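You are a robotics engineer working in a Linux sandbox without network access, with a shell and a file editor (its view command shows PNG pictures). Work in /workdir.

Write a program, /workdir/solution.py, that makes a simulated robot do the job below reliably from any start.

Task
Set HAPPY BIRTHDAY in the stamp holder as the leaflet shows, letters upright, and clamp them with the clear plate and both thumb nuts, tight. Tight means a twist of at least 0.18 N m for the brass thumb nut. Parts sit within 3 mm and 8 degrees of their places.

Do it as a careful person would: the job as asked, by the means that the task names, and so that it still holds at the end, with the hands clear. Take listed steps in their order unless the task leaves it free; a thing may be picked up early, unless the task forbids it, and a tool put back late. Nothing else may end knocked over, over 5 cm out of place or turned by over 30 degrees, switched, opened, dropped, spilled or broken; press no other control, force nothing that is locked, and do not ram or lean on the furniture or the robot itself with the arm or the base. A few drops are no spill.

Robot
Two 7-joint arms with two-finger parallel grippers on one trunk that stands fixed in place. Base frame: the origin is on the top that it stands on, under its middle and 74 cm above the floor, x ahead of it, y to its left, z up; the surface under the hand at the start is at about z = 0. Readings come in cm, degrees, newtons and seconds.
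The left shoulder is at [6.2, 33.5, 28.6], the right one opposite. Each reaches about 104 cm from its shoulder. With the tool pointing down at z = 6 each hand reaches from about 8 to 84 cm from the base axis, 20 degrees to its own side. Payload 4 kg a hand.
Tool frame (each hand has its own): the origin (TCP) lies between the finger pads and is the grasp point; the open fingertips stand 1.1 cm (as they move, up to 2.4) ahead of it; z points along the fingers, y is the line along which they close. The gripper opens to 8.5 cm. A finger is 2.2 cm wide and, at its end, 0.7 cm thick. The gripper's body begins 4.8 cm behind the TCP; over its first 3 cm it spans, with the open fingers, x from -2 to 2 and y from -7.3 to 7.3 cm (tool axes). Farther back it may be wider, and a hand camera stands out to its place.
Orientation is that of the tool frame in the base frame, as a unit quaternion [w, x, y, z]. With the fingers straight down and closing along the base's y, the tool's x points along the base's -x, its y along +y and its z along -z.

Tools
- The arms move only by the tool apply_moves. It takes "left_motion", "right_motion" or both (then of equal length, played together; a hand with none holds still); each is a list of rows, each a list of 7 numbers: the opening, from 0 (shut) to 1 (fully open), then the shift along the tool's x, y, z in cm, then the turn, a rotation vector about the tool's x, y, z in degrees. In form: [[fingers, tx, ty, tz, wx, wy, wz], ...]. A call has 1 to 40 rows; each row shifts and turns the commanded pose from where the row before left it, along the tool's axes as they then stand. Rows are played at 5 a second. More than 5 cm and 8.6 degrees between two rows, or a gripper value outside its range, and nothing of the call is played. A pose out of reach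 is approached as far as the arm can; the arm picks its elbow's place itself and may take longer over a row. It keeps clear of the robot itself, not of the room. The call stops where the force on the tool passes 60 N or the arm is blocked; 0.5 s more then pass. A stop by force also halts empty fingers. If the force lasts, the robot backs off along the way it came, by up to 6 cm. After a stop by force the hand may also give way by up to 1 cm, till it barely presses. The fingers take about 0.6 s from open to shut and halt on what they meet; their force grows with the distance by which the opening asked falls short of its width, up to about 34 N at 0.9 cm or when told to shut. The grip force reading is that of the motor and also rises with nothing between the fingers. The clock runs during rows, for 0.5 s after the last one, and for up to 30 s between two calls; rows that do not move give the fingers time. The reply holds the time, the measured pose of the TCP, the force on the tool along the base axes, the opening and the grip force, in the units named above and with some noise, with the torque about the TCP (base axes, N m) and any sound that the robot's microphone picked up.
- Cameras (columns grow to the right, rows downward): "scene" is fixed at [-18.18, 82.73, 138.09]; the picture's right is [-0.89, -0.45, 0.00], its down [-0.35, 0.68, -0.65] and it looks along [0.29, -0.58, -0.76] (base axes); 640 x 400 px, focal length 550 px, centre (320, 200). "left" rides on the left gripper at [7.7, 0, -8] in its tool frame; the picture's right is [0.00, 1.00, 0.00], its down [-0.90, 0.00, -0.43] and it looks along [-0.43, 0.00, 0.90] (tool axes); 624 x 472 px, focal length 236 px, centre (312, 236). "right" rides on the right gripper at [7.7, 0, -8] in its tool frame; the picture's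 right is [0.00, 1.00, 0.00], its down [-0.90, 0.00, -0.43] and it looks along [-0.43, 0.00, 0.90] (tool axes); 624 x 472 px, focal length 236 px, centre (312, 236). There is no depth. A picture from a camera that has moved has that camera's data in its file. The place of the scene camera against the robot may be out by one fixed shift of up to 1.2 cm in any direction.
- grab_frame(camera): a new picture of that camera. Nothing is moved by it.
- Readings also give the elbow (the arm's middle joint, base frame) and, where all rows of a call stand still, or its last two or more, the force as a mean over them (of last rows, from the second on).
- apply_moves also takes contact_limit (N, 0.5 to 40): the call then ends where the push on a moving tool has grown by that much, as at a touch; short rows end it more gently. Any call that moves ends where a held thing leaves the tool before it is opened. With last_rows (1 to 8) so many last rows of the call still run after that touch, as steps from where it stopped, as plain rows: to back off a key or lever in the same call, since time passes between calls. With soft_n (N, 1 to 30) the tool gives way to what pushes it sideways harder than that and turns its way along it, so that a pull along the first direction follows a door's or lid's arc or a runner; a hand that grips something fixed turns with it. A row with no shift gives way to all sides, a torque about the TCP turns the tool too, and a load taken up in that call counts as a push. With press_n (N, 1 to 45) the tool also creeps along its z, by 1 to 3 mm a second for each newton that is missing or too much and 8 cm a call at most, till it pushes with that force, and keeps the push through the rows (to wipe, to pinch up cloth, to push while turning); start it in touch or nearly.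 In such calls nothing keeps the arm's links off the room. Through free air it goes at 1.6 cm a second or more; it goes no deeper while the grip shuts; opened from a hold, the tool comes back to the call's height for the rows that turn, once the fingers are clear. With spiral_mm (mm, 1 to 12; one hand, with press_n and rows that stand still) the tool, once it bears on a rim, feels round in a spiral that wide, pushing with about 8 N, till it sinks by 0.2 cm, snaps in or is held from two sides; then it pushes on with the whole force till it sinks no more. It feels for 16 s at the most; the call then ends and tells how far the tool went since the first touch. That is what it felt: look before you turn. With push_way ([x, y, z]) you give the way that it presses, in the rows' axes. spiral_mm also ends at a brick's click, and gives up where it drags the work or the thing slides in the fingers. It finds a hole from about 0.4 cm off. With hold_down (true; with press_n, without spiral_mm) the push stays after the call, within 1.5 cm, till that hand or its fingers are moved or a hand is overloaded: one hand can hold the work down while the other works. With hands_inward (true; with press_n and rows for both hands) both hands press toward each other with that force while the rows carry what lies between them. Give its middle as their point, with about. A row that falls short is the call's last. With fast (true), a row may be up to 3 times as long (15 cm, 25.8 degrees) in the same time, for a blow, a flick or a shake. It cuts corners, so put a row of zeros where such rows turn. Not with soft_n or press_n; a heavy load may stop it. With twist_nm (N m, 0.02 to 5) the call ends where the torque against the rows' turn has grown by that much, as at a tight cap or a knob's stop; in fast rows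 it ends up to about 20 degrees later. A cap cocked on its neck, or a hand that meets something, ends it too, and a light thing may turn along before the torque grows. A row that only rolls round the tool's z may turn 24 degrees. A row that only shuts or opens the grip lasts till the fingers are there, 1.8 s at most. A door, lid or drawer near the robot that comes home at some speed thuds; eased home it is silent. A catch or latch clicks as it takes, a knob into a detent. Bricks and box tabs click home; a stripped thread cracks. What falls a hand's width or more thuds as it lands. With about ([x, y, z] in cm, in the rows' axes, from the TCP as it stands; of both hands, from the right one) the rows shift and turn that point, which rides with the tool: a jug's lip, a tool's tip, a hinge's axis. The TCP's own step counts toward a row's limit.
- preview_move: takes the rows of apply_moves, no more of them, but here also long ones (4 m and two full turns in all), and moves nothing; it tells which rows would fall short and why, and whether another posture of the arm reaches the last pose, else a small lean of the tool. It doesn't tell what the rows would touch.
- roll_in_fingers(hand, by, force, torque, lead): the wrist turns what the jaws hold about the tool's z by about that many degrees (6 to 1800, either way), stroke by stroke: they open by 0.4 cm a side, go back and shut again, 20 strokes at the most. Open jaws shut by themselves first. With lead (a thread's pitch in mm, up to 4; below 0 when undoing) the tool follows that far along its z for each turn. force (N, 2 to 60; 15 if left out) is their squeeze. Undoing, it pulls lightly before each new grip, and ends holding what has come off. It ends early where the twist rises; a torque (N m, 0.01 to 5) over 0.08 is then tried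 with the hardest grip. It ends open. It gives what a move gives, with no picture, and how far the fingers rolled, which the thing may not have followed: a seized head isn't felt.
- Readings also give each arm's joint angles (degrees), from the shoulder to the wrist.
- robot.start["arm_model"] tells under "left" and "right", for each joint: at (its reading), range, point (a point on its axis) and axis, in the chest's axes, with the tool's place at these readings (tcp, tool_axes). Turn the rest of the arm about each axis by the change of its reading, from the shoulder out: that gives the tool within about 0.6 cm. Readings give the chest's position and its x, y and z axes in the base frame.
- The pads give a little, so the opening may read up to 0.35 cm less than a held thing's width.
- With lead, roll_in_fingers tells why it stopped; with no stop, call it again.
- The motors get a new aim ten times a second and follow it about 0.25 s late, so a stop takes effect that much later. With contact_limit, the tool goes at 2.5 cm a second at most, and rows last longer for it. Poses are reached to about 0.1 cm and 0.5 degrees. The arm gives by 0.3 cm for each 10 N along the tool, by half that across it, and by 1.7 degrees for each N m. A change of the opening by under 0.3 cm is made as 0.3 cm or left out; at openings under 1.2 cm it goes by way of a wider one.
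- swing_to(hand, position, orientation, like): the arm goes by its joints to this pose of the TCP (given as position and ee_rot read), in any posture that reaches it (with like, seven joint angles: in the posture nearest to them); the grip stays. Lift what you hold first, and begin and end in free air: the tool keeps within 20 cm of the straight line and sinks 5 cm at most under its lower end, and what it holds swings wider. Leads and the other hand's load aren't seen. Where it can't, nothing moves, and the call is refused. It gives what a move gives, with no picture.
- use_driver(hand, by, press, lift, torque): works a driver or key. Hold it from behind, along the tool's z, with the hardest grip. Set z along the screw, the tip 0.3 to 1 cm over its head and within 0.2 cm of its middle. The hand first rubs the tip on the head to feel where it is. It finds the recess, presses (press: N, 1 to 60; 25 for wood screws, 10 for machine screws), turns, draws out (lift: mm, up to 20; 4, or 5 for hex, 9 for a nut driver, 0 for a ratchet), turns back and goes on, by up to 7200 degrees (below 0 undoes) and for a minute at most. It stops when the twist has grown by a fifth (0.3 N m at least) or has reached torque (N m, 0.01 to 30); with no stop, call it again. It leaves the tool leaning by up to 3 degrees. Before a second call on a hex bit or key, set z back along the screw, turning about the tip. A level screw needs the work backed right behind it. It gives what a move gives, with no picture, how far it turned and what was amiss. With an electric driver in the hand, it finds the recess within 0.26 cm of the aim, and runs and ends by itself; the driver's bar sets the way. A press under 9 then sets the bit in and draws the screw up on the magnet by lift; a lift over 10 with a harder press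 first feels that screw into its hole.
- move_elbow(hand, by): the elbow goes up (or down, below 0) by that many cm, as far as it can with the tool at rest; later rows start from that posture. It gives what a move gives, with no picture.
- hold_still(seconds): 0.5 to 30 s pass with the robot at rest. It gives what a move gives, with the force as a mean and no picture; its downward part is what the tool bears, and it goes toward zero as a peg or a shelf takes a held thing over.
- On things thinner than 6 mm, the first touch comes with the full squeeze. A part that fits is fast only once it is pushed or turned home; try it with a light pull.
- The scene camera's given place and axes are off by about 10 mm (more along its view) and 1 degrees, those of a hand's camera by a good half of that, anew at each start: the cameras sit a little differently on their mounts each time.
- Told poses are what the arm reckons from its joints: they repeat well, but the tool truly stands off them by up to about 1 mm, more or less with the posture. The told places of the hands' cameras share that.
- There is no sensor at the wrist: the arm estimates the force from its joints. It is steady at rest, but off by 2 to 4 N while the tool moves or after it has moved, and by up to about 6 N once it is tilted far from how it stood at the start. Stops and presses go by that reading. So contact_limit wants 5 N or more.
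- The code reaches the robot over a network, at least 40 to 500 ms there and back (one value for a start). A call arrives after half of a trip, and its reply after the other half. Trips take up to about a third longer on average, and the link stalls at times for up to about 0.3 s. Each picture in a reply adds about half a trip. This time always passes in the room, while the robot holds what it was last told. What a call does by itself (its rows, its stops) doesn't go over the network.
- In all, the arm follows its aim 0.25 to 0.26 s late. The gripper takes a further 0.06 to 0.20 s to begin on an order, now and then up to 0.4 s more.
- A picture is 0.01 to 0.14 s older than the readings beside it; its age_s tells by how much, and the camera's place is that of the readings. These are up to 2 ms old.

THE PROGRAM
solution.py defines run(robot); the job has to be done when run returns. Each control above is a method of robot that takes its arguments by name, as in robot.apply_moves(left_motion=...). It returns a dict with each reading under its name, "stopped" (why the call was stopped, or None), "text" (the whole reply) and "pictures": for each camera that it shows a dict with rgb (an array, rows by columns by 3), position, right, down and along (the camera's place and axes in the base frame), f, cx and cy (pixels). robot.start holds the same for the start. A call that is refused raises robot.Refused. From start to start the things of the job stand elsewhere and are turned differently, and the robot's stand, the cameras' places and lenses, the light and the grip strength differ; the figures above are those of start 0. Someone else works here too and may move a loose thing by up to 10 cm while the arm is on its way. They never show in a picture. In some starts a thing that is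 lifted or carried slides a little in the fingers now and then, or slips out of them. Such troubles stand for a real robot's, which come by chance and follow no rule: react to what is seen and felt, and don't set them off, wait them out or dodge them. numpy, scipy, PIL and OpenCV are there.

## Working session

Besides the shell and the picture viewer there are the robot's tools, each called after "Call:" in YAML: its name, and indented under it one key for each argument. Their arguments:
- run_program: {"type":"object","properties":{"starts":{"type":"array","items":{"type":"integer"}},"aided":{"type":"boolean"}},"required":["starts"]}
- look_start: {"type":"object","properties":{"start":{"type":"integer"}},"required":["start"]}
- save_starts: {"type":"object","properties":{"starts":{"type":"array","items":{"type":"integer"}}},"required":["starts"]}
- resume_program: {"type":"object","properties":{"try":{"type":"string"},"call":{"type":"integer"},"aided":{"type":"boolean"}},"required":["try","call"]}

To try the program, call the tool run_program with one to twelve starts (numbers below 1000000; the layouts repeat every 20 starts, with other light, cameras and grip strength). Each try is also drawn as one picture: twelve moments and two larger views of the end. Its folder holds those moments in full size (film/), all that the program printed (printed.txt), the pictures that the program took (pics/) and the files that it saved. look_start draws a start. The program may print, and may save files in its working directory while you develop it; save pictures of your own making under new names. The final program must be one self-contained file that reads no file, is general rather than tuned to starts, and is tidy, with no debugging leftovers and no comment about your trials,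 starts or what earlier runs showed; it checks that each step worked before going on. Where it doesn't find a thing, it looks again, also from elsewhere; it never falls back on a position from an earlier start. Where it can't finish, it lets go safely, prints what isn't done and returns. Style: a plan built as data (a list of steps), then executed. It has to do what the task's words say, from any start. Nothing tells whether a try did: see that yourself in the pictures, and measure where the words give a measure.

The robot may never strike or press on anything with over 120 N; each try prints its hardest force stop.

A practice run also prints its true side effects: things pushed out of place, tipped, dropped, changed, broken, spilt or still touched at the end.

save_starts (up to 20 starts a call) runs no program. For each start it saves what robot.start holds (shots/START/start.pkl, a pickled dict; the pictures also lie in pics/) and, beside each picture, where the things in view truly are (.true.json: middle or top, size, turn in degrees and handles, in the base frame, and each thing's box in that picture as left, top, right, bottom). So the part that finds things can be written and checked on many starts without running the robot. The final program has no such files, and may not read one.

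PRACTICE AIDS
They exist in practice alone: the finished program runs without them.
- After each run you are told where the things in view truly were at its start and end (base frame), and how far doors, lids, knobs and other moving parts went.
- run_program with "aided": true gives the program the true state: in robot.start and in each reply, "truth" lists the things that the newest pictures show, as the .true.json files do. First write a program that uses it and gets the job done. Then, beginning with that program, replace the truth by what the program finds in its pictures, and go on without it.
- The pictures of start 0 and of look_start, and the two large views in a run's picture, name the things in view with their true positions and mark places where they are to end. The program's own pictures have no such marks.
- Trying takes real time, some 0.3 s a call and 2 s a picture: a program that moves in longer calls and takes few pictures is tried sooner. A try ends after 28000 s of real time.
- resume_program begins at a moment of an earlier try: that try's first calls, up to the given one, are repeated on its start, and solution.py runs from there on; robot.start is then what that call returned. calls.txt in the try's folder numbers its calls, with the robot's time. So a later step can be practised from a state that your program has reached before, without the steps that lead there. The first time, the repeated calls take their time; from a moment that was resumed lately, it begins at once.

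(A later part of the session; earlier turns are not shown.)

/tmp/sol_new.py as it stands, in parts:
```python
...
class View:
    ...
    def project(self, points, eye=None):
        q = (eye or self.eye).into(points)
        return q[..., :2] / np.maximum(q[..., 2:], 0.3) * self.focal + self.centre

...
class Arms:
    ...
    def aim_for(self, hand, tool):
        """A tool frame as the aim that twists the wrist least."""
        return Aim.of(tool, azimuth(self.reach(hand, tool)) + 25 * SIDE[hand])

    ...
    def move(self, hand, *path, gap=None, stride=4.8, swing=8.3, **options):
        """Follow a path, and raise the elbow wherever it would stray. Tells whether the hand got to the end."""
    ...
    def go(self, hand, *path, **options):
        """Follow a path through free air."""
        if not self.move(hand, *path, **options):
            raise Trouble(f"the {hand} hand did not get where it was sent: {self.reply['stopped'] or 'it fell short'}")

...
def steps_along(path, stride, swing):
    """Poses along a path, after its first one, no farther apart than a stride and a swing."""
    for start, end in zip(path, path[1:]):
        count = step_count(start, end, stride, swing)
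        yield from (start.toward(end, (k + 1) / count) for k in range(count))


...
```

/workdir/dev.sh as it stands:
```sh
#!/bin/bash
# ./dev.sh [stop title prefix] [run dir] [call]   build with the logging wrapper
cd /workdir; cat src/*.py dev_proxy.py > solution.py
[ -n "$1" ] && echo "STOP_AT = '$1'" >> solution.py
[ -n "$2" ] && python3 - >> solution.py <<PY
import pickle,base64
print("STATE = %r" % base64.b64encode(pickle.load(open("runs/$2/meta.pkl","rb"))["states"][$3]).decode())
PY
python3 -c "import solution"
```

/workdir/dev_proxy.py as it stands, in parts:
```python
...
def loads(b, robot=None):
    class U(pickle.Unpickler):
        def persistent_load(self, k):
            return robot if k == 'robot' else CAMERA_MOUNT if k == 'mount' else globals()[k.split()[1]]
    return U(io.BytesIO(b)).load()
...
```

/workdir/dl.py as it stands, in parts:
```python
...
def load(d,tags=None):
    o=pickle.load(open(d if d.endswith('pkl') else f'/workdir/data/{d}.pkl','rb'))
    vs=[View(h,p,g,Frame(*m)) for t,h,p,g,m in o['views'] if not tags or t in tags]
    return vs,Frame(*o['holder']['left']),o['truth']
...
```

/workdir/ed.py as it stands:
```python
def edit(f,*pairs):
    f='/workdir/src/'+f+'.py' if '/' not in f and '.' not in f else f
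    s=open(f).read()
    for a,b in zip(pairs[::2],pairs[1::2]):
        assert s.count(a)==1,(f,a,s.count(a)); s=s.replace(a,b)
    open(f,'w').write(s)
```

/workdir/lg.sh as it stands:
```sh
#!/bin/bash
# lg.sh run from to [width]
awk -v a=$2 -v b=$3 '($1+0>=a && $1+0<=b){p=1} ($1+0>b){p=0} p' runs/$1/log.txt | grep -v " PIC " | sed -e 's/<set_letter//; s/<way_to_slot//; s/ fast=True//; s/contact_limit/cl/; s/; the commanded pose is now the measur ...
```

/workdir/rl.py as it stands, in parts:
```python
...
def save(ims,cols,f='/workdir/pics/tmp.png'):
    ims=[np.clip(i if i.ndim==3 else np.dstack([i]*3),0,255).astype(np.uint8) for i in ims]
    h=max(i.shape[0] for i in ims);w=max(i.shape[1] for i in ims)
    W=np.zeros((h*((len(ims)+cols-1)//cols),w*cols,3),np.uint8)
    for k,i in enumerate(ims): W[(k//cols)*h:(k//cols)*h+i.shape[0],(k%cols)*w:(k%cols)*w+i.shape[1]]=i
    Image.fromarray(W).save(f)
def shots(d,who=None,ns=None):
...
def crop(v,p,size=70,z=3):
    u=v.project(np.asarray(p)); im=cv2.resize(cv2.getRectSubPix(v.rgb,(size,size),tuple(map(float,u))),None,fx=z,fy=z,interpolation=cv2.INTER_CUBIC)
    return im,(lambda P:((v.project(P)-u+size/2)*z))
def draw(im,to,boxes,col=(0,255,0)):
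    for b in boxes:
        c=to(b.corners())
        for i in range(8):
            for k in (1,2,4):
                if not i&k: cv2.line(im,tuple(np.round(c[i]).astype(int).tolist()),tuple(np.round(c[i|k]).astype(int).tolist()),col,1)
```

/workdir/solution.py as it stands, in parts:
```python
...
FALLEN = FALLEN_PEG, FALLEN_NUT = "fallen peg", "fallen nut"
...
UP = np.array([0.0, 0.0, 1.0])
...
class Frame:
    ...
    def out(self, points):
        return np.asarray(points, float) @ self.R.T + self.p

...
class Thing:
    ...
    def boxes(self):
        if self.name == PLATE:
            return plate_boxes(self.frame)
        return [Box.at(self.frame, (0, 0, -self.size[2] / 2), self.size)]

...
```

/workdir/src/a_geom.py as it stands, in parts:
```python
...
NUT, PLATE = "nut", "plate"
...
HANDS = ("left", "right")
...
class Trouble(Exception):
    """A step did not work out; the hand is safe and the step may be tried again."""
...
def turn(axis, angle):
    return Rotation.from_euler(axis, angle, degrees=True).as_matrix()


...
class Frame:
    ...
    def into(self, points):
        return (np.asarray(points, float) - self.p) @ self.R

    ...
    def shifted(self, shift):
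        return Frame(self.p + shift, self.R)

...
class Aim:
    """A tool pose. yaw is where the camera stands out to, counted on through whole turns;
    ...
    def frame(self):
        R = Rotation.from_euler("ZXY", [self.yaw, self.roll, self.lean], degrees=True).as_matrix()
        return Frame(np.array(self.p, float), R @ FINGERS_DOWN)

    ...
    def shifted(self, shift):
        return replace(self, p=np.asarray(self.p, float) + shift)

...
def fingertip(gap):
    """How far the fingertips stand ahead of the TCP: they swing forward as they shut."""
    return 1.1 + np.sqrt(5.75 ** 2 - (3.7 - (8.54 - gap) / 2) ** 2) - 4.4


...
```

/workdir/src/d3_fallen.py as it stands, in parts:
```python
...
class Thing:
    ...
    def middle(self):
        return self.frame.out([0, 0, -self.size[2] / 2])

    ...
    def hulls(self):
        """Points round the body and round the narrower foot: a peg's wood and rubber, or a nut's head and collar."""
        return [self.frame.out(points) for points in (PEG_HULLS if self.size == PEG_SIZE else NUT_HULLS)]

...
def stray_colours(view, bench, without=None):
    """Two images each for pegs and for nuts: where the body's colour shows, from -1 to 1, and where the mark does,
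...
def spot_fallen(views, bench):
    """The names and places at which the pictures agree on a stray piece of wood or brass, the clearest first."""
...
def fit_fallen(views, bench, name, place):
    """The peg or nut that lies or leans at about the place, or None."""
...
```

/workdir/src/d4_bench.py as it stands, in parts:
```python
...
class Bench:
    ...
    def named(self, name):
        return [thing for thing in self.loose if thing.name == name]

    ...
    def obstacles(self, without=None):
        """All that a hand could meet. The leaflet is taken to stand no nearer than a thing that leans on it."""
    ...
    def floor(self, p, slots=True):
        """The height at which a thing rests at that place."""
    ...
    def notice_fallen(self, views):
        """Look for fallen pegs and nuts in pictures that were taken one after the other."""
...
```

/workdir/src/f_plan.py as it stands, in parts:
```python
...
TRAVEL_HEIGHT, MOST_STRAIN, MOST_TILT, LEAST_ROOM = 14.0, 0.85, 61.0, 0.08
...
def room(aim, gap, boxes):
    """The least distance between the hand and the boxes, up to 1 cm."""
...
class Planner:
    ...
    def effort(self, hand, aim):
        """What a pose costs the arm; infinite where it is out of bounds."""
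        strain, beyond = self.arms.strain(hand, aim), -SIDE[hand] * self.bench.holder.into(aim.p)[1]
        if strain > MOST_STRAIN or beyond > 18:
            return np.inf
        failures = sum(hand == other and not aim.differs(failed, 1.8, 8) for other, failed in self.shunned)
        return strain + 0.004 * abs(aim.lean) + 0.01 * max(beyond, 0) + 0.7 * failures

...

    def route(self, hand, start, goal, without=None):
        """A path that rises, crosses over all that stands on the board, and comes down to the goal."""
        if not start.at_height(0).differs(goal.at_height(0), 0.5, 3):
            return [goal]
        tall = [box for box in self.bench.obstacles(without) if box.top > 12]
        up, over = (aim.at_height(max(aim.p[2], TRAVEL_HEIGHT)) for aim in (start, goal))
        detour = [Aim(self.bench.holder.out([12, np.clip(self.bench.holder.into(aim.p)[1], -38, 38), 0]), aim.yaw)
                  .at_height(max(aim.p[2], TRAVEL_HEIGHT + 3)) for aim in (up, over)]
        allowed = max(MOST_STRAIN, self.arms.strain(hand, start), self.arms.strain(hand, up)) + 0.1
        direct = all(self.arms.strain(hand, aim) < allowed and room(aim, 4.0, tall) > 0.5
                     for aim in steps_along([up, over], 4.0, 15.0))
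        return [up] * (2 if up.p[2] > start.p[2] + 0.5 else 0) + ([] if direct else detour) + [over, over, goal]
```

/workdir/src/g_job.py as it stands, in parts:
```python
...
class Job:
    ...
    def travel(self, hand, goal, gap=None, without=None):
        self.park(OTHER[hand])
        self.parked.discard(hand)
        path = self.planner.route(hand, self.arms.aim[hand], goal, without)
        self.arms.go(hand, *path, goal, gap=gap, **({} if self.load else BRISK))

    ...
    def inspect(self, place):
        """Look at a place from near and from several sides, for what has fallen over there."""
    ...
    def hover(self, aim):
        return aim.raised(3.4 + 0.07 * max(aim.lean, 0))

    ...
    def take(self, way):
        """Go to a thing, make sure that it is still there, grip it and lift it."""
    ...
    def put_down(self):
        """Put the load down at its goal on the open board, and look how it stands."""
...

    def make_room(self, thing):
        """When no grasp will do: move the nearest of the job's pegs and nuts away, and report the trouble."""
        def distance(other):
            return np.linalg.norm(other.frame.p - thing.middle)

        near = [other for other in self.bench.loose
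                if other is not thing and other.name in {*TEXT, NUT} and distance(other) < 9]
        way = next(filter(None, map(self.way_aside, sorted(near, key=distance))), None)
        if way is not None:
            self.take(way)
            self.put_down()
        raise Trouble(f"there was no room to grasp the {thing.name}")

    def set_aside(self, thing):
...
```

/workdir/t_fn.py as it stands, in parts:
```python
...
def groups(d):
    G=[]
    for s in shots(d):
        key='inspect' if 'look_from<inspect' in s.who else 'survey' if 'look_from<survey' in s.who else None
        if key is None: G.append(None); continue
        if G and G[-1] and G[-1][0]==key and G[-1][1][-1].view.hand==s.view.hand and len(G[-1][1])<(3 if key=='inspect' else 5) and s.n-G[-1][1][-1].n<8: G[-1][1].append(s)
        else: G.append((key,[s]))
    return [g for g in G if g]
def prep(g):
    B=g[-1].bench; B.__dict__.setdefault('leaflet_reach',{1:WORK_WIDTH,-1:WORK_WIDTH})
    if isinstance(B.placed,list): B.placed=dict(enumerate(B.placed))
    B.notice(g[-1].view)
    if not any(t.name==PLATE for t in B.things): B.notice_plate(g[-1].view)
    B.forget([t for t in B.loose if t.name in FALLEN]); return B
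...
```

Call:
run_program:
  starts: [6062,6063,6068,6069,6072,6074,6077,6079]
  aided: true

```text
start 6062: the program ran to its end; ended at 585 s after 368 calls; force stops 0; side effects: none; picture: runs/029_start6062/film.png
truly, at the start (base frame, cm): letter h peg middle [38.2, 20.1, 3.5], turned 157.0 degrees; letter a peg middle [40.8, -23.7, 3.5], turned 170.0 degrees; letter p peg middle [27.5, 20.0, 3.7], turned -90.0 degrees; letter y peg middle [30.3, 38.6, 3.5], turned 10.0 degrees; letter b peg middle [29.8, -15.4, 3.5], turned 94.0 degrees; letter i peg middle [47.4, 28.7, 3.5], turned 163.0 degrees; letter r peg middle [45.2, -14.3, 3.5], turned -21.0 degrees; letter t peg middle [32.9, -0.4, 3.5], turned -70.0 degrees; letter h peg middle [46.6, -25.9, 3.5], turned 42.0 degrees; letter d peg middle [42.5, 26.2, 3.5], turned -115.0 degrees; letter a peg middle [31.3, 19.9, 3.5], turned -144.0 degrees; letter y peg middle [32.8, -4.0, 3.5], turned 69.0 degrees; clamp plate middle [38.5, 3.0, 4.0], turned -90.0 degrees; brass thumb nut middle [45.3, 15.4, 2.4], turned -151.0 degrees; brass thumb nut middle [44.5, -7.4, 2.4], turned 162.0 degrees; letter k peg middle [34.5, -18.6, 3.7], turned -90.0 degrees
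truly, at the end (base frame, cm): letter h peg middle [29.0, 7.0, 3.6], turned -90.0 degrees; letter a peg middle [29.0, 5.0, 3.6], turned -90.0 degrees; letter p peg middle [29.0, 3.0, 3.6], turned -90.0 degrees; letter p peg middle [29.0, 0.9, 3.6], turned -90.0 degrees; letter y peg middle [29.0, -1.1, 3.6], turned -90.0 degrees; letter b peg middle [25.1, 10.1, 3.6], turned -90.0 degrees; letter i peg middle [25.2, 8.1, 3.6], turned 90.0 degrees; letter r peg middle [25.1, 6.0, 3.6], turned -90.0 degrees; letter t peg middle [25.1, 4.1, 3.6], turned -90.0 degrees; letter h peg middle [25.1, 2.0, 3.6], turned -90.0 degrees; letter d peg middle [25.1, -0.1, 3.6], turned -90.0 degrees; letter a peg middle [25.1, -2.1, 3.6], turned -90.0 degrees; letter y peg middle [25.1, -4.1, 3.6], turned -90.0 degrees; clamp plate middle [27.0, 3.0, 7.3], turned -90.0 degrees; brass thumb nut middle [27.0, 12.8, 7.7], turned -151.0 degrees; brass thumb nut middle [27.1, -6.8, 7.7], turned 158.0 degrees
[105] set letter 4, P: the right hand did not get where it was sent: stopped in row 8 (right hand): the held thin
278 DROP Y at [2, -7, 11] -> [('y', [2.6, -7.1, 5.2], 0)]
SLIDE 1.07
done, t=584 cpu=39

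start 6063: the program ran to its end; ended at 588 s after 346 calls; force stops 0; side effects: none; picture: runs/029_start6063/film.png
truly, at the start (base frame, cm): letter h peg middle [31.6, 21.3, 3.5], turned -99.0 degrees; letter a peg middle [35.4, -27.7, 3.5], turned -155.0 degrees; letter p peg middle [38.7, 17.6, 3.5], turned 127.0 degrees; letter p peg middle [36.5, -22.0, 3.5], turned -14.0 degrees; letter y peg middle [24.9, 30.4, 3.5], turned 84.0 degrees; letter b peg middle [28.0, 8.6, 3.5], turned -89.0 degrees; letter i peg middle [43.1, 25.1, 3.5], turned -115.0 degrees; letter r peg middle [35.9, -6.8, 3.5], turned -37.0 degrees; letter t peg middle [39.5, 22.5, 3.5], turned -99.0 degrees; letter h peg middle [25.9, -28.5, 3.5], turned -164.0 degrees; letter d peg middle [43.0, 16.4, 3.5], turned -75.0 degrees; letter a peg middle [40.4, 8.3, 3.5], turned 34.0 degrees; letter y peg middle [26.3, -5.6, 3.5], turned 33.0 degrees; clamp plate middle [33.5, 8.0, 4.0], turned -90.0 degrees; brass thumb nut middle [26.4, 23.0, 2.4], turned -117.0 degrees; brass thumb nut middle [39.7, 4.1, 2.4], turned 4.0 degrees
truly, at the end (base frame, cm): letter h peg middle [23.9, 12.1, 3.6], turned -90.0 degrees; letter a peg middle [20.0, 2.9, 3.6], turned -90.0 degrees; letter p peg middle [24.0, 7.9, 3.6], turned -90.0 degrees; letter p peg middle [23.9, 5.9, 3.6], turned -90.0 degrees; letter y peg middle [20.0, 0.9, 3.6], turned -90.0 degrees; letter b peg middle [20.1, 15.0, 3.6], turned -90.0 degrees; letter i peg middle [20.1, 13.0, 3.6], turned -90.0 degrees; letter r peg middle [20.1, 11.0, 3.6], turned -90.0 degrees; letter t peg middle [20.1, 9.0, 3.6], turned -90.0 degrees; letter h peg middle [20.1, 7.0, 3.6], turned -90.0 degrees; letter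 d peg middle [20.0, 5.0, 3.6], turned -90.0 degrees; letter a peg middle [23.9, 10.0, 3.6], turned -90.0 degrees; letter y peg middle [24.0, 3.9, 3.6], turned -90.0 degrees; clamp plate middle [22.1, 7.9, 7.3], turned -90.0 degrees; brass thumb nut middle [22.0, -1.8, 7.7], turned -113.0 degrees; brass thumb nut middle [22.0, 17.8, 7.7], turned 28.0 degrees
125 DROP Y at [3, -9, 11] -> [('y', [3.0, -9.2, 5.2], 0)]
SLIDE 0.75
304 DROP nut at [7, 4, 11] -> [('thumb', [11.8, 0.7, 2.4], 0)]
322 DROP nut at [0, 10, 9] -> [('thumb', [0.1, 9.8, 7.7], 0)]
done, t=588 cpu=41

start 6068: the program ran to its end; ended at 909 s after 546 calls; force stops 0; side effects: none; picture: runs/029_start6068/film.png
truly, at the start (base frame, cm): letter h peg middle [38.6, 24.4, 3.5], turned 81.0 degrees; letter a peg middle [26.6, -33.3, 3.5], turned -79.0 degrees; letter p peg middle [34.5, 20.4, 3.5], turned -138.0 degrees; letter p peg middle [33.2, -24.9, 3.5], turned -95.0 degrees; letter y peg middle [32.7, 27.1, 3.5], turned 36.0 degrees; letter b peg middle [28.0, -10.7, 3.5], turned 160.0 degrees; letter i peg middle [31.7, 36.6, 3.5], turned 94.0 degrees; letter r peg middle [41.4, 4.3, 3.5], turned 82.0 degrees; letter t peg middle [39.2, 17.2, 3.5], turned -54.0 degrees; letter h peg middle [35.2, -28.5, 3.5], turned -81.0 degrees; letter d peg middle [37.8, 37.3, 3.5], turned 107.0 degrees; letter a peg middle [29.5, 20.0, 3.7], turned -90.0 degrees; letter y peg middle [40.3, -14.8, 3.5], turned 3.0 degrees; clamp plate middle [33.5, 3.0, 4.0], turned -90.0 degrees; brass thumb nut middle [41.9, 9.6, 2.4], turned 135.0 degrees; brass thumb nut middle [36.5, -16.0, 2.4], turned -90.0 degrees
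truly, at the end (base frame, cm): letter h peg middle [20.1, 2.1, 3.6], turned -90.0 degrees; letter a peg middle [20.0, -1.9, 3.6], turned -90.0 degrees; letter p peg middle [23.9, 3.1, 3.6], turned -90.0 degrees; letter p peg middle [23.9, 1.1, 3.6], turned -90.0 degrees; letter y peg middle [20.0, -3.9, 3.6], turned -90.0 degrees; letter b peg middle [20.1, 10.1, 3.6], turned -90.0 degrees; letter i peg middle [20.1, 8.1, 3.6], turned -90.0 degrees; letter r peg middle [20.1, 6.0, 3.6], turned -90.0 degrees; letter t peg middle [20.1, 4.0, 3.6], turned -90.0 degrees; letter h peg middle [23.9, 7.1, 3.6], turned -90.0 degrees; letter d peg middle [20.1, 0.1, 3.6], turned -90.0 degrees; letter a peg middle [23.9, 5.1, 3.6], turned -90.0 degrees; letter y peg middle [23.9, -1.0, 3.6], turned -90.0 degrees; clamp plate middle [22.0, 3.0, 7.3], turned -90.0 degrees; brass thumb nut middle [22.0, 12.9, 7.7], turned 144.0 degrees; brass thumb nut middle [21.9, -6.7, 7.7], turned -90.0 degrees
87 DROP A at [2, 2, 8] -> [('a', [1.9, 1.8, 3.9], 9)]
156 DROP Y at [9, 17, 11] -> [('y', [11.8, 21.6, 2.3], 90)]
187 DROP B at [4, -8, 11] -> [('b', [4.5, -9.7, 3.2], 39)]
248 DROP I at [2, 15, 11] -> [('i', [4.2, 14.2, 2.3], 90)]
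311 DROP T at [2, 3, 11] -> [('t', [5.7, 6.4, 3.5], 0)]
383 DROP A at [-2, -5, 8] -> [('a', [0.7, -6.5, 4.0], 90)]
458 DROP Y at [-2, -7, 8] -> [('y', [-2.0, -7.1, 3.9], 10)]
SLIDE 1.48
done, t=908 cpu=69

start 6069: the program ran to its end; ended at 405 s after 314 calls; force stops 0; side effects: none; picture: runs/029_start6069/film.png
truly, at the start (base frame, cm): letter h peg middle [41.4, 17.9, 3.5], turned 29.0 degrees; letter a peg middle [43.3, -10.5, 3.5], turned 148.0 degrees; letter p peg middle [40.5, 3.5, 3.5], turned 151.0 degrees; letter p peg middle [36.0, -39.0, 3.5], turned -117.0 degrees; letter y peg middle [32.5, 20.5, 3.5], turned -74.0 degrees; letter b peg middle [39.8, -3.2, 3.5], turned 99.0 degrees; letter i peg middle [36.3, 35.5, 3.5], turned -161.0 degrees; letter r peg middle [27.1, -17.0, 3.5], turned 2.0 degrees; letter t peg middle [40.6, 13.4, 3.5], turned -51.0 degrees; letter h peg middle [26.2, -29.4, 3.5], turned -90.0 degrees; letter d peg middle [38.4, 28.3, 3.5], turned -40.0 degrees; letter a peg middle [28.3, -6.8, 3.5], turned -22.0 degrees; letter y peg middle [41.5, -18.7, 3.5], turned 75.0 degrees; clamp plate middle [33.5, -2.0, 4.0], turned -90.0 degrees; brass thumb nut middle [36.5, 17.0, 2.4], turned -90.0 degrees; brass thumb nut middle [33.6, -22.1, 2.4], turned -135.0 degrees
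truly, at the end (base frame, cm): letter h peg middle [22.1, 2.7, 4.5], turned -76.0 degrees; letter a peg middle [43.3, -10.5, 3.5], turned 148.0 degrees; letter p peg middle [23.9, -2.0, 3.6], turned -90.0 degrees; letter p peg middle [23.9, -4.0, 3.6], turned -90.0 degrees; letter y peg middle [23.9, -6.0, 3.6], turned -90.0 degrees; letter b peg middle [20.1, 5.1, 3.7], turned -90.0 degrees; letter i peg middle [20.1, 3.1, 3.6], turned 90.0 degrees; letter r peg middle [20.1, 1.0, 3.6], turned -89.0 degrees; letter t peg middle [20.0, -1.0, 3.6], turned -90.0 degrees; letter h peg middle [24.0, 2.0, 3.6], turned -90.0 degrees; letter d peg middle [38.4, 28.3, 3.5], turned -40.0 degrees; letter a peg middle [23.9, 0.1, 3.6], turned -91.0 degrees; letter y peg middle [41.5, -18.7, 3.5], turned 75.0 degrees; clamp plate middle [33.5, -2.0, 4.0], turned -90.0 degrees; brass thumb nut middle [36.5, 17.0, 2.4], turned -90.0 degrees; brass thumb nut middle [33.6, -22.1, 2.4], turned -135.0 degrees
126 DROP Y at [6, 8, 11] -> [('y', [7.5, 13.5, 3.5], 0)]
206 DROP H at [0, 0, 11] -> [('h', [0.1, 4.7, 4.4], 62)]
[216] set letter 10, H: no H is in sight
lost

start 6072: the program ran to its end; ended at 793 s after 513 calls; force stops 0; side effects: none; picture: runs/029_start6072/film.png
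truly, at the start (base frame, cm): letter h peg middle [50.8, 18.0, 3.5], turned 69.0 degrees; letter a peg middle [47.1, -36.0, 3.5], turned -101.0 degrees; letter p peg middle [40.8, 11.4, 3.5], turned -169.0 degrees; letter p peg middle [52.8, -5.9, 3.5], turned 121.0 degrees; letter y peg middle [44.1, 33.1, 3.5], turned 41.0 degrees; letter b peg middle [42.8, -23.1, 3.5], turned 110.0 degrees; letter i peg middle [45.4, 20.2, 3.5], turned 91.0 degrees; letter r peg middle [49.4, -2.6, 3.5], turned 3.0 degrees; letter t peg middle [38.2, -2.2, 3.5], turned -160.0 degrees; letter h peg middle [44.4, -28.6, 3.5], turned 172.0 degrees; letter d peg middle [31.2, 36.3, 3.5], turned -96.0 degrees; letter a peg middle [49.2, 14.6, 3.5], turned -28.0 degrees; letter y peg middle [48.7, -12.6, 3.5], turned 65.0 degrees; clamp plate middle [43.5, -2.0, 4.0], turned -90.0 degrees; brass thumb nut middle [49.8, 6.9, 2.4], turned -171.0 degrees; brass thumb nut middle [49.7, -21.6, 2.4], turned -63.0 degrees
truly, at the end (base frame, cm): letter a peg middle [33.9, 0.0, 3.6], turned -90.0 degrees; letter p peg middle [33.9, -4.0, 3.6], turned -90.0 degrees; letter p peg middle [33.9, -2.0, 3.6], turned -90.0 degrees; letter y peg middle [30.1, -9.1, 3.6], turned -90.0 degrees; letter b peg middle [30.1, 5.1, 3.6], turned -90.0 degrees; letter i peg middle [30.0, 3.1, 3.6], turned 90.0 degrees; letter r peg middle [30.1, 1.1, 3.6], turned -90.0 degrees; letter t peg middle [30.1, -0.9, 3.6], turned -90.0 degrees; letter h peg middle [30.0, -3.1, 3.6], turned -90.0 degrees; letter d peg middle [30.1, -5.1, 3.6], turned -90.0 degrees; letter a peg middle [30.1, -7.1, 3.6], turned -90.0 degrees; letter y peg middle [33.9, -6.0, 3.6], turned -90.0 degrees; clamp plate middle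 [31.9, -2.1, 7.3], turned -90.0 degrees; brass thumb nut middle [31.9, -11.8, 7.7], turned 38.0 degrees; brass thumb nut middle [32.0, 7.8, 7.7], turned 23.0 degrees; letter n peg middle [32.5, -32.8, 3.7], turned -90.0 degrees
127 DROP Y at [12, 33, 11] -> [('y', [11.3, 37.7, 2.4], 90)]
208 DROP H at [7, -18, 11] -> [('h', [10.8, -16.1, 2.4], 90)]
SLIDE 1.02
345 DROP nut at [18, 9, 11] -> [('thumb', [18.5, 9.3, 2.7], 47)]
[354] run the left nut down onto the plate: the nut is no longer where it was seen
368 DROP nut at [13, -12, 11] -> [('thumb', [18.5, 9.3, 2.7], 47), ('thumb', [18.7, -16.4, 2.9], 90)]
done, t=793 cpu=60

start 6074: the program ran to its end; ended at 568 s after 364 calls; force stops 0; side effects: none; picture: runs/029_start6074/film.png
truly, at the start (base frame, cm): letter h peg middle [45.1, 15.1, 3.5], turned -154.0 degrees; letter a peg middle [41.9, -27.7, 3.5], turned 171.0 degrees; letter p peg middle [32.7, 13.3, 3.5], turned -178.0 degrees; letter p peg middle [41.9, -31.9, 3.5], turned 48.0 degrees; letter y peg middle [31.3, 42.6, 3.5], turned -9.0 degrees; letter b peg middle [30.0, -10.3, 3.5], turned -83.0 degrees; letter i peg middle [31.7, 32.8, 3.5], turned 37.0 degrees; letter r peg middle [43.2, -12.6, 3.5], turned 3.0 degrees; letter t peg middle [46.0, 19.2, 3.5], turned 69.0 degrees; letter h peg middle [30.2, -33.4, 3.5], turned 176.0 degrees; letter d peg middle [46.0, 26.1, 3.5], turned 24.0 degrees; letter a peg middle [31.3, 21.8, 3.5], turned 47.0 degrees; letter y peg middle [44.1, -6.1, 3.5], turned 17.0 degrees; clamp plate middle [38.5, 3.0, 4.0], turned -90.0 degrees; brass thumb nut middle [46.9, 7.2, 2.4], turned -91.0 degrees; brass thumb nut middle [30.8, -16.5, 2.4], turned 17.0 degrees
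truly, at the end (base frame, cm): letter h peg middle [28.9, 7.0, 3.6], turned -90.0 degrees; letter a peg middle [28.8, 5.0, 3.6], turned -90.0 degrees; letter p peg middle [28.8, 3.0, 3.6], turned -90.0 degrees; letter p peg middle [28.9, 1.0, 3.6], turned -90.0 degrees; letter y peg middle [25.0, -4.1, 3.6], turned -90.0 degrees; letter b peg middle [25.0, 10.0, 3.6], turned -90.0 degrees; letter i peg middle [25.0, 8.0, 3.6], turned -90.0 degrees; letter r peg middle [25.0, 6.0, 3.6], turned -90.0 degrees; letter t peg middle [25.0, 4.0, 3.6], turned -90.0 degrees; letter h peg middle [25.0, 2.0, 3.6], turned -90.0 degrees; letter d peg middle [25.0, 0.0, 3.6], turned -90.0 degrees; letter a peg middle [25.0, -2.1, 3.6], turned -90.0 degrees; letter y peg middle [28.9, -1.1, 3.6], turned -90.0 degrees; clamp plate middle [26.9, 2.9, 7.3], turned -90.0 degrees; brass thumb nut middle [27.0, 12.8, 7.7], turned -91.0 degrees; brass thumb nut middle [26.9, -6.8, 7.7], turned 23.0 degrees
162 DROP R at [-2, 2, 11] -> [('r', [-7.9, 7.2, 2.3], 90)]
SLIDE 1.00
304 DROP plate at [4, 0, 11] -> [('plate', [7.5, 0.1, 4.2], 3)]
done, t=568 cpu=44

start 6077: the program ran to its end; ended at 1034 s after 607 calls; force stops 0; side effects: none; picture: runs/029_start6077/film.png
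truly, at the start (base frame, cm): letter h peg middle [43.0, 13.1, 3.5], turned 29.0 degrees; letter a peg middle [37.8, -45.1, 3.5], turned 53.0 degrees; letter p peg middle [38.2, -6.4, 3.5], turned 111.0 degrees; letter p peg middle [52.7, -35.9, 3.5], turned -46.0 degrees; letter y peg middle [30.9, 31.0, 3.5], turned -176.0 degrees; letter b peg middle [49.1, -14.9, 3.5], turned 139.0 degrees; letter i peg middle [34.2, 28.2, 3.5], turned 169.0 degrees; letter r peg middle [48.7, -19.9, 3.5], turned 81.0 degrees; letter t peg middle [50.7, -5.1, 3.5], turned 168.0 degrees; letter h peg middle [47.5, -39.6, 3.5], turned -86.0 degrees; letter d peg middle [47.7, 21.9, 3.5], turned 73.0 degrees; letter a peg middle [51.6, 14.2, 3.5], turned -90.0 degrees; letter y peg middle [44.8, -26.3, 3.5], turned -4.0 degrees; clamp plate middle [43.5, -7.0, 4.0], turned -90.0 degrees; brass thumb nut middle [45.7, 8.2, 2.4], turned 93.0 degrees; brass thumb nut middle [50.0, 0.7, 2.4], turned -113.0 degrees
truly, at the end (base frame, cm): letter h peg middle [30.1, -8.0, 3.6], turned -90.0 degrees; letter a peg middle [30.1, -12.1, 3.6], turned -90.0 degrees; letter p peg middle [34.0, -7.1, 3.6], turned -90.0 degrees; letter p peg middle [34.0, -9.1, 3.6], turned -90.0 degrees; letter y peg middle [30.1, -14.1, 3.6], turned -90.0 degrees; letter b peg middle [30.1, 0.0, 3.6], turned -90.0 degrees; letter i peg middle [30.1, -2.0, 3.6], turned 90.0 degrees; letter r peg middle [30.1, -4.0, 3.6], turned -90.0 degrees; letter t peg middle [30.1, -6.0, 3.6], turned -90.0 degrees; letter h peg middle [34.0, -3.0, 3.6], turned -90.0 degrees; letter d peg middle [30.1, -10.1, 3.6], turned -90.0 degrees; letter a peg middle [34.0, -5.0, 3.6], turned -90.0 degrees; letter y peg middle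 [34.0, -11.1, 3.6], turned -90.0 degrees; clamp plate middle [32.2, -7.1, 7.3], turned -90.0 degrees; brass thumb nut middle [32.0, 2.8, 7.7], turned 94.0 degrees; brass thumb nut middle [35.2, -24.4, 2.7], turned 117.0 degrees
113 DROP P at [11, -15, 11] -> [('p', [17.4, -18.8, 2.3], 90), ('y', [10.5, -19.0, 2.8], 64)]
348 DROP Y at [-1, 28, 11] -> [('y', [-4.4, 30.5, 2.3], 90)]
[357] set letter 13, Y: the Y is no longer where it was seen
SLIDE 1.15
[436] lay the plate over the studs: the right hand did not get where it was sent: stopped in row 3 (right hand): the held thin
[469] run the left nut down onto the plate: the nut is no longer where it was seen
500 DROP nut at [0, -10, 11] -> [('thumb', [3.2, -17.4, 2.7], 56)]
[500] run the right nut down onto the plate: there is no nut on the stud
[502] run the right nut down onto the plate: there was no room to grasp the fallen nut
[526] run the right nut down onto the plate: there was no room to grasp the fallen nut
[535] run the right nut down onto the plate: there was no room to grasp the fallen nut
[544] run the right nut down onto the plate: there was no room to grasp the fallen nut
[553] run the right nut down onto the plate: there was no room to grasp the fallen nut
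[562] run the right nut down onto the plate: there was no room to grasp the fallen nut
[571] run the right nut down onto the plate: there was no room to grasp the fallen nut
[580] run the right nut down onto the plate: there was no room to grasp the fallen nut
[589] run the right nut down onto the plate: there was no room to grasp the fallen nut
[598] run the right nut down onto the plate: there was no room to grasp the fallen nut
Not done: run the right nut down onto the plate

start 6079: the program ran to its end; ended at 791 s after 537 calls; force stops 0; side effects: none; picture: runs/029_start6079/film.png
truly, at the start (base frame, cm): letter h peg middle [51.2, -3.9, 3.5], turned -38.0 degrees; letter a peg middle [36.0, -45.1, 3.5], turned 57.0 degrees; letter p peg middle [43.0, 2.2, 3.5], turned -124.0 degrees; letter p peg middle [44.7, -50.3, 3.5], turned -100.0 degrees; letter y peg middle [44.9, 12.9, 3.5], turned -5.0 degrees; letter b peg middle [38.9, -25.6, 3.5], turned -47.0 degrees; letter i peg middle [49.0, 21.6, 3.5], turned 57.0 degrees; letter r peg middle [50.4, 3.5, 3.5], turned 28.0 degrees; letter t peg middle [50.5, -9.2, 3.5], turned 57.0 degrees; letter h peg middle [31.3, -46.3, 3.5], turned 129.0 degrees; letter d peg middle [38.2, 23.3, 3.5], turned -41.0 degrees; letter a peg middle [51.5, 7.0, 3.5], turned -59.0 degrees; letter y peg middle [47.6, -27.4, 3.5], turned -172.0 degrees; clamp plate middle [43.5, -12.0, 4.0], turned -90.0 degrees; brass thumb nut middle [46.5, 7.0, 2.4], turned -90.0 degrees; brass thumb nut middle [45.7, -33.8, 2.4], turned 96.0 degrees
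truly, at the end (base frame, cm): letter h peg middle [34.0, -8.0, 3.6], turned -90.0 degrees; letter a peg middle [34.0, -10.0, 3.6], turned -90.0 degrees; letter p peg middle [34.0, -12.1, 3.6], turned -90.0 degrees; letter p peg middle [34.0, -14.1, 3.6], turned -90.0 degrees; letter y peg middle [30.1, -19.1, 3.6], turned -90.0 degrees; letter b peg middle [30.1, -5.0, 3.6], turned -90.0 degrees; letter i peg middle [30.1, -7.0, 3.6], turned -90.0 degrees; letter r peg middle [30.1, -9.0, 3.6], turned -90.0 degrees; letter t peg middle [30.1, -11.0, 3.6], turned -90.0 degrees; letter h peg middle [30.1, -13.1, 3.6], turned -89.0 degrees; letter d peg middle [30.2, -15.1, 3.6], turned -89.0 degrees; letter a peg middle [30.1, -17.1, 3.6], turned -89.0 degrees; letter y peg middle [34.0, -16.1, 3.6], turned -90.0 degrees; clamp plate middle [32.0, -12.0, 7.3], turned -89.0 degrees; brass thumb nut middle [32.0, -2.3, 7.7], turned -90.0 degrees; brass thumb nut middle [32.1, -21.9, 7.7], turned 91.0 degrees
77 DROP H at [2, 4, 8] -> [('h', [1.9, 3.9, 3.6], 0)]
[149] set letter 5, Y: the Y is no longer where it was seen
163 DROP Y at [15, -16, 11] -> [('y', [13.1, 24.8, 3.5], 0), ('y', [15.7, -15.6, 3.5], 0)]
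194 DROP B at [-2, 7, 8] -> [('y', [13.1, 24.7, 3.5], 0), ('b', [-5.3, 9.7, 3.1], 110)]
340 DROP D at [5, 26, 11] -> [('d', [8.0, 36.3, 2.3], 90)]
391 DROP A at [14, 12, 11] -> [('a', [17.9, 21.3, 2.3], 90)]
[433] set letter 13, Y: the Y is no longer where it was seen
[436] set letter 13, Y: the Y is no longer where it was seen
SLIDE 1.35
done, t=790 cpu=68
```

```bash
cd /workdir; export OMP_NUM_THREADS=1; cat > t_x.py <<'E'
from rl import *
ims=[]
for d,a,b,rel in (('029_start6069',206,217,(0.1,4.7,4.4)),('029_start6077',526,536,(3.2,-17.4,2.7))):
    for s in shots(d,'inspect'):
        if a<s.n<b:
            p=s.bench.holder.out(np.array(rel)-3.2*UP); im,to=crop(s.view,p,130,3)
            draw(im,to,[t.boxes[0] for t in s.bench.loose if t.name in FALLEN]); ims.append(im)
save(ims,3)
E
python3 t_x.py; sed -n 1,40p t_cov2.py
```

```text
from t_cov import *
J=job_of(2); B=J.bench; P=J.planner; B.leaflet_reach={1:22,-1:22}
B.loose=[t for t in B.loose if t.name in 'EKN']
p=B.holder.out([15,20,0])
for hd in (90,-90):
  for rise in (0,43,-90):
    t=Thing.lying(FALLEN_NUT,p,hd,rise,0).set_on(B.board); B.loose.append(t); t0=time.time()
    picks=P.open_picks(t); t1=time.time()
    goals=[level([*p[:2],B.board+NUT_HEIGHT],y) for y in range(0,360,30)] if rise>=0 else [Thing.lying(FALLEN_NUT,p,h,0,r).set_on(B.board).frame for h in (90,-90) for r in range(0,360,30)]
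    print(hd,rise,len(picks))
    for up in (0,0.4,0.7):
        w=P.best(picks,[g.shifted(up*UP) for g in goals]); print('   ',up,w and (show(w),'over %.2f'%(fingertip(2.7)-w.held.out([0,0,-.56])[2]),'x %.2f'%w.held.out([0,0,-.56])[0]))
    B.forget([t])
```

View /workdir/pics/tmp.png

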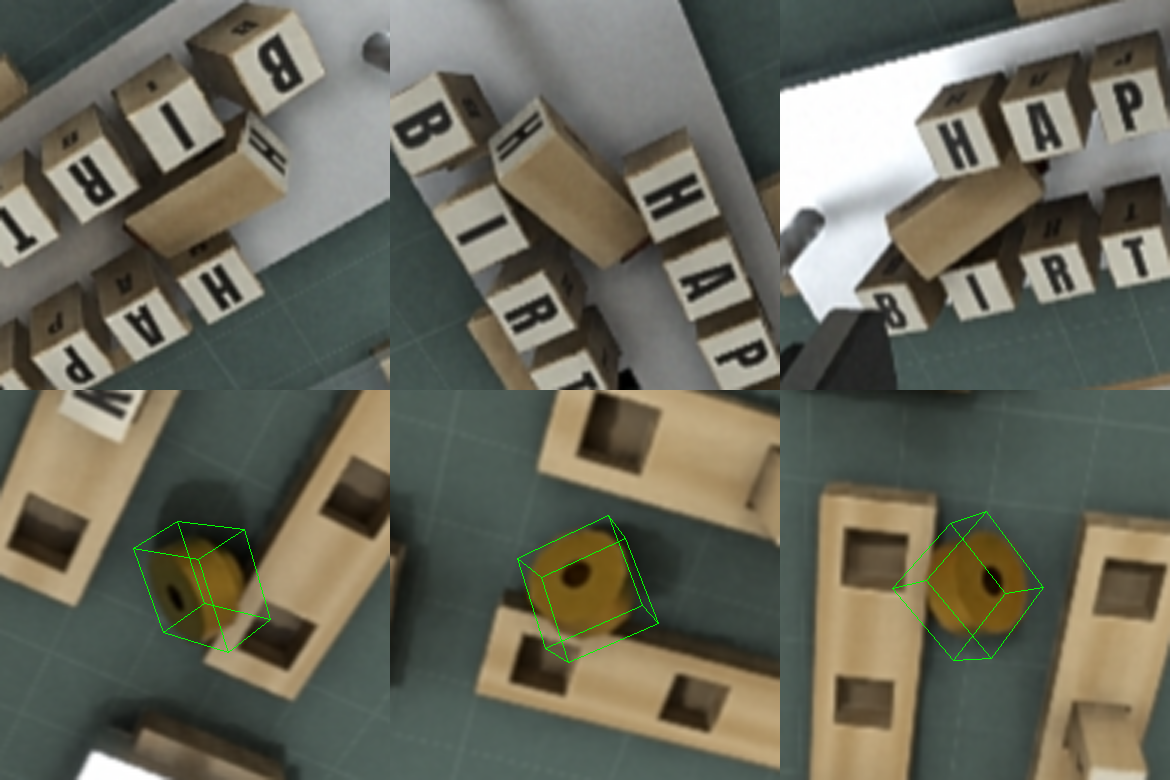

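```bash
cd /workdir && export OMP_NUM_THREADS=1 && cp -r src src_bak_1420 && python3 - <<'E'
from ed import edit
edit('d3_fallen',"np.arange(-2.4, 1.0, 0.75)","np.arange(-2.4, 1.5, 0.75)")
E
cat > t_x.py <<'E'
from t_fn import *
for d,lo,hi in (('029_start6069',206,320),('025_start6023',325,345),('025_start6022',125,140)):
  for key,g in groups(d):
    if lo<g[0].n<hi:
        B=prep(g); V=[s.view for s in g]
        print(d,key,g[0].n,[(k,B.holder.into(p+3.2*UP).round(1).tolist()) for k,p in spot_fallen(V,B)[:2]],end=' ')
        B.notice_fallen(V); print([(t.name,B.holder.into(t.middle+3.2*UP).round(1).tolist(),round(t.frame.tilt)) for t in B.loose if t.name in FALLEN])
E
python3 t_x.py
```

```text
029_start6069 inspect 210 [('fallen nut', [11.5, -19.0, 2.3]), ('fallen nut', [11.0, -19.0, 2.3])] [('fallen nut', [11.0, -19.2, 2.8], 90)]
029_start6069 survey 219 [('fallen nut', [12.0, -20.0, 2.3]), ('fallen nut', [12.0, -20.0, 1.5])] []
029_start6069 survey 235 [('fallen nut', [14.5, 19.5, 2.3]), ('fallen nut', [15.0, 19.5, 2.3])] []
029_start6069 survey 251 [('fallen nut', [12.0, -19.5, 2.3]), ('fallen nut', [11.5, -19.5, 2.3])] []
029_start6069 survey 270 [('fallen nut', [14.5, 19.0, 2.3]), ('fallen nut', [14.5, 19.0, 1.5])] []
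029_start6069 survey 286 [('fallen nut', [12.0, -20.0, 2.3]), ('fallen nut', [11.5, -20.0, 2.3])] []
029_start6069 survey 302 [('fallen nut', [14.5, 19.5, 2.3]), ('fallen nut', [14.5, 19.0, 3.0])] []
025_start6023 inspect 332 [('fallen nut', [5.0, 15.5, 1.6]), ('fallen nut', [5.5, 15.5, 1.6])] []
025_start6022 inspect 130 [('fallen nut', [18.0, 12.5, 3.1]), ('fallen nut', [18.5, 13.0, 2.3])] []
```

```bash
cd /workdir && export OMP_NUM_THREADS=1 && cat > t_x.py <<'E'
from t_fn import *
ims=[]
for d,n,rel in (('029_start6069',210,(0.1,4.7,4.4)),('025_start6023',332,(0,1.3,5.2)),('025_start6022',130,(1.3,9.7,4.0))):
  for key,g in groups(d):
    if g[0].n==n:
        B=prep(g); p=B.holder.out(np.array(rel)-3.2*UP)
        for s in g:
            v=s.view; im,to=crop(v,p,90,2); w=stray_colours(v,B)[FALLEN_PEG][0]
            u=v.project(p); m=cv2.resize(cv2.getRectSubPix(w.astype(np.float32),(90,90),tuple(map(float,u))),None,fx=2,fy=2)
            ims+=[im,128+127*m]
        V=[s.view for s in g]; t=fit_fallen(V,B,FALLEN_PEG,p); print(d,t and (B.holder.into(t.middle+3.2*UP).round(1),t.frame.tilt),[(k,B.holder.into(q+3.2*UP).round(1).tolist()) for k,q in spot_fallen(V,B) if k==FALLEN_PEG][:3])
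save(ims,6)
E
python3 t_x.py
```

```text
029_start6069 None []
025_start6023 None []
025_start6022 (array([1.3, 9.7, 4. ]), 90.0) []
```

View /workdir/pics/tmp.png

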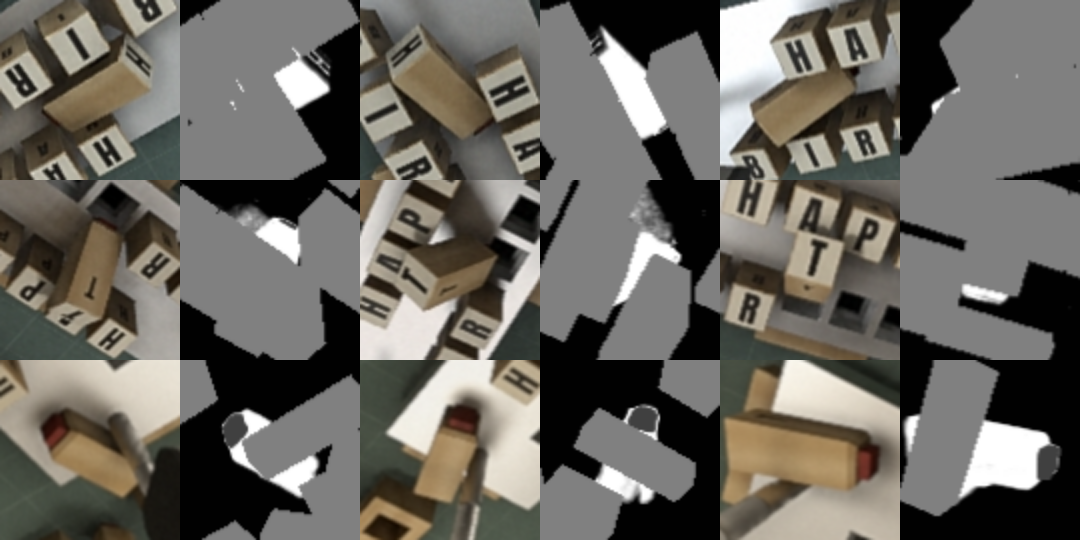

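```bash
cd /workdir && export OMP_NUM_THREADS=1 && python3 - <<'E'
from ed import edit
edit('d3_fallen',"np.arange(-2.4, 1.5, 0.75)","np.arange(-2.4, 1.0, 0.75)")
edit('f_plan',
"""    def route(self, hand, start, goal, without=None):
""",
'''    def shove(self, thing):
        """The hand and the two poses between which its shut fingertips push a thing toward the open, or None."""
        bench, options = self.bench, []
        boxes, outline = bench.obstacles(thing), np.concatenate(thing.hulls()) - thing.middle
        walls = [box for box in boxes if box.top > thing.middle[2] - 0.3]
        for heading, length in itertools.product(range(0, 360, 15), (1.5, 3.5)):
            ahead = turn("z", heading)[:, 0]
            track = thing.middle + np.outer(np.linspace(0, length, 8), ahead)
            clear = np.min([box.distance(track) for box in walls], 0)
            drop = min(bench.floor(track[0], slots=False), bench.board) - bench.floor(track[-1] + 2 * ahead, slots=False)
            if clear.min() < min(clear[0] - 0.1, 1.5) or drop > 0.1:
                continue
            for hand, twist, rise in itertools.product(HANDS, range(0, 360, 90), (-0.4, 0.1, 0.5)):
                behind = (outline @ -ahead).max() + (1.2 if twist % 180 else 1.55)
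                start = Aim(thing.middle - behind * ahead + (fingertip(0.0) + rise) * UP, heading + twist)
                start = self.arms.aim_for(hand, start.frame)
                cost = self.effort(hand, start) + 0.3 * rise - min(clear[-1], 3.0) - 0.1 * length
                options += [(cost, hand, start, start.shifted((length + 0.45) * ahead))] * bool(cost < np.inf)
        for _, hand, start, end in sorted(options, key=lambda option: option[0]):
            if all(room(aim, 0.0, boxes) >= LEAST_ROOM for aim in (start, *steps_along([start, end], 1.0, 10.0))):
                return hand, start, end
        return None

    def route(self, hand, start, goal, without=None):
''')
edit('g_job',
'''    def make_room(self, thing):
        """When no grasp will do: move the nearest of the job's pegs and nuts away, and report the trouble."""
''',
'''    def nudge(self, thing, hand, start, end):
        """Push a thing gently along with the shut fingertips, and look how it lies then."""
        self.planner.shunned.append((hand, start))
        self.travel(hand, self.hover(start), gap=0.0)
        self.arms.move(hand, start, end, stride=0.5, contact_limit=7)
        self.arms.go(hand, self.hover(self.arms.aim[hand]), stride=1.5)
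        self.inspect(thing.middle + end.p - start.p)

    def make_room(self, thing):
        """When no grasp will do: move the nearest of the job's pegs and nuts away, or else
        push a thing that can't topple toward the open. Then report the trouble."""
''',
"""        if way is not None:
            self.take(way)
            self.put_down()
        raise Trouble(f"there was no room to grasp the {thing.name}")
""",
"""        shove = self.planner.shove(thing) if way is None and thing.name in (NUT, *FALLEN) else None
        if way is not None:
            self.take(way)
            self.put_down()
        elif shove is not None:
            self.nudge(thing, *shove)
        raise Trouble(f"there was no room to grasp the {thing.name}")
""")
E
cat t_cov.py | head -30; cat > t_x.py <<'E'
from rl import *
M=pickle.load(open('runs/029_start6077/meta.pkl','rb'))['states']; print([k for k in M if k>490])
_,_,J=loads(M[526],types.SimpleNamespace()); B=J.bench
t=B.named(FALLEN_NUT)[0]; t0=time.time(); h,a,b=J.planner.shove(t); print(h,B.holder.into(t.middle).round(1),B.holder.into(a.p).round(1),B.holder.into(b.p).round(1),a.yaw,time.time()-t0)
E
python3 t_x.py
```

```text
"""planner coverage: random fallen things"""
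from t_plan import *
from multiprocessing import Pool
import io,contextlib
def chain(J,thing):
    B,P=J.bench,J.planner; out=[]
    for k in range(4):
        picks=P.open_picks(thing)
        for nm,plan in (('up',functools.partial(P.upright,most=2.6)),('down',P.laid_down),('clear',P.moved_clear)):
            w=plan(picks)
            if w: break
        if not w: return False,out+['NONE']
        out.append('%s%s%.1f'%(nm,w.hand[0],w.cost))
        if nm=='up': return True,out
        B.forget([thing]); thing=Thing(thing.name,w.goal).set_on(B.board); B.loose.append(thing)
    return False,out
def one(seed):
    rng=np.random.default_rng(seed); n=seed%20
    with contextlib.redirect_stdout(io.StringIO()): J=job_of(n)
    B=J.bench; B.leaflet_reach={1:22,-1:22}
    kind=FALLEN_NUT if rng.random()<0.35 else FALLEN_PEG
    k=13 if kind==FALLEN_NUT else rng.integers(0,13)
    for slot in SLOTS[:k+(k<13)]:
        p=B.named(slot.letter)
        if p: B.forget([p[0]])
        if SLOTS.index(slot)<k: B.placed[slot]=Thing(slot.letter,J.seated('left',slot))
    if kind==FALLEN_NUT:
        B.forget(B.named(PLATE)+B.named(NUT)[:1]); B.placed[PLATE]=Thing(PLATE,J.plate_home('left'))
    while 1:
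        q=np.array([rng.uniform(-14,27),rng.uniform(-43,43),0]); p=B.holder.out(q)
[500, 502, 526, 535, 544, 553, 562, 571, 580, 589, 598]
right [  3.1 -17.5  -0.5] [  3.  -20.4   1.5] [  3.1 -16.4   1.5] 90.00000000000001 0.2717881202697754
```

```bash
cd /workdir && export OMP_NUM_THREADS=1 && sed -n 30,50p t_cov.py; sed -e "s/^P_DROP = .*/P_DROP = {PLATE: (0, 1), NUT: (0, 2)}/" -e "s/^SEED, P_PEG = .*/SEED, P_PEG = 'd', 0.0/" -e "/^Job.take = /d" dev_drop.py > dev_nodrop.py; ./dev.sh "" 029_start6077 526 && cat dev_nodrop.py >> solution.py && python3 -c "import solution"; sed -n 524,527p runs/029_start6077/calls.txt; ./lg.sh 029_start6077 524 527 120
```

```text
        q=np.array([rng.uniform(-14,27),rng.uniform(-43,43),0]); p=B.holder.out(q)
        rise=rng.choice([43,0,-90]) if kind==FALLEN_NUT else 0
        t=Thing.lying(kind,p,rng.uniform(0,360),rise,0).set_on(B.floor(p,slots=False))
        pts=np.concatenate(t.hulls()); 
        if min(b.distance(np.r_[pts,t.boxes[0].skin(0.5)*0.9+0.1*t.middle]+0.02*UP).min() for b in B.obstacles())>0: break
    B.loose.append(t); t0=time.time(); ok,out=chain(J,t)
    return ok,'%d L%d H%s k%d %s r%d at %s hd%d: %s %.0fs'%(seed,n,B.holder.p[:2].round(),k,kind.split()[1],rise,B.holder.into(t.middle+3.2*UP).round(1),azimuth(t.frame.R[:,2]),' '.join(out),time.time()-t0),kind,time.time()-t0
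if __name__=='__main__':
    a,b=map(int,sys.argv[1:3]); R=[]
    with Pool(2) as p:
        for r in p.imap(one,range(a,b)):
            R.append(r)
            if not r[0] or len(sys.argv)>3 or r[3]>20: print('ok ' if r[0] else 'NO ',r[1],flush=True)
    for kind in FALLEN: print(kind,sum(r[0] for r in R if r[2]==kind),sum(r[2]==kind for r in R),'mean %.1fs'%np.mean([r[3] for r in R if r[2]==kind]))
524 921.9 s preview_move
525 925.2 s apply_moves
526 925.5 s grab_frame
527 927.4 s preview_move
525 t925.2 mv travel<inspect<stand_up<find<start_nut<_only_start right=12 -> [35.21, -24.48, 12.06] y-63.0 l0.1 r-0.1 g8
!! [502] run the right nut down onto the plate there was no room to grasp the fallen nut
-- trouble
== run the right nut down onto the plate try 3 after call 526 cpu 72
```

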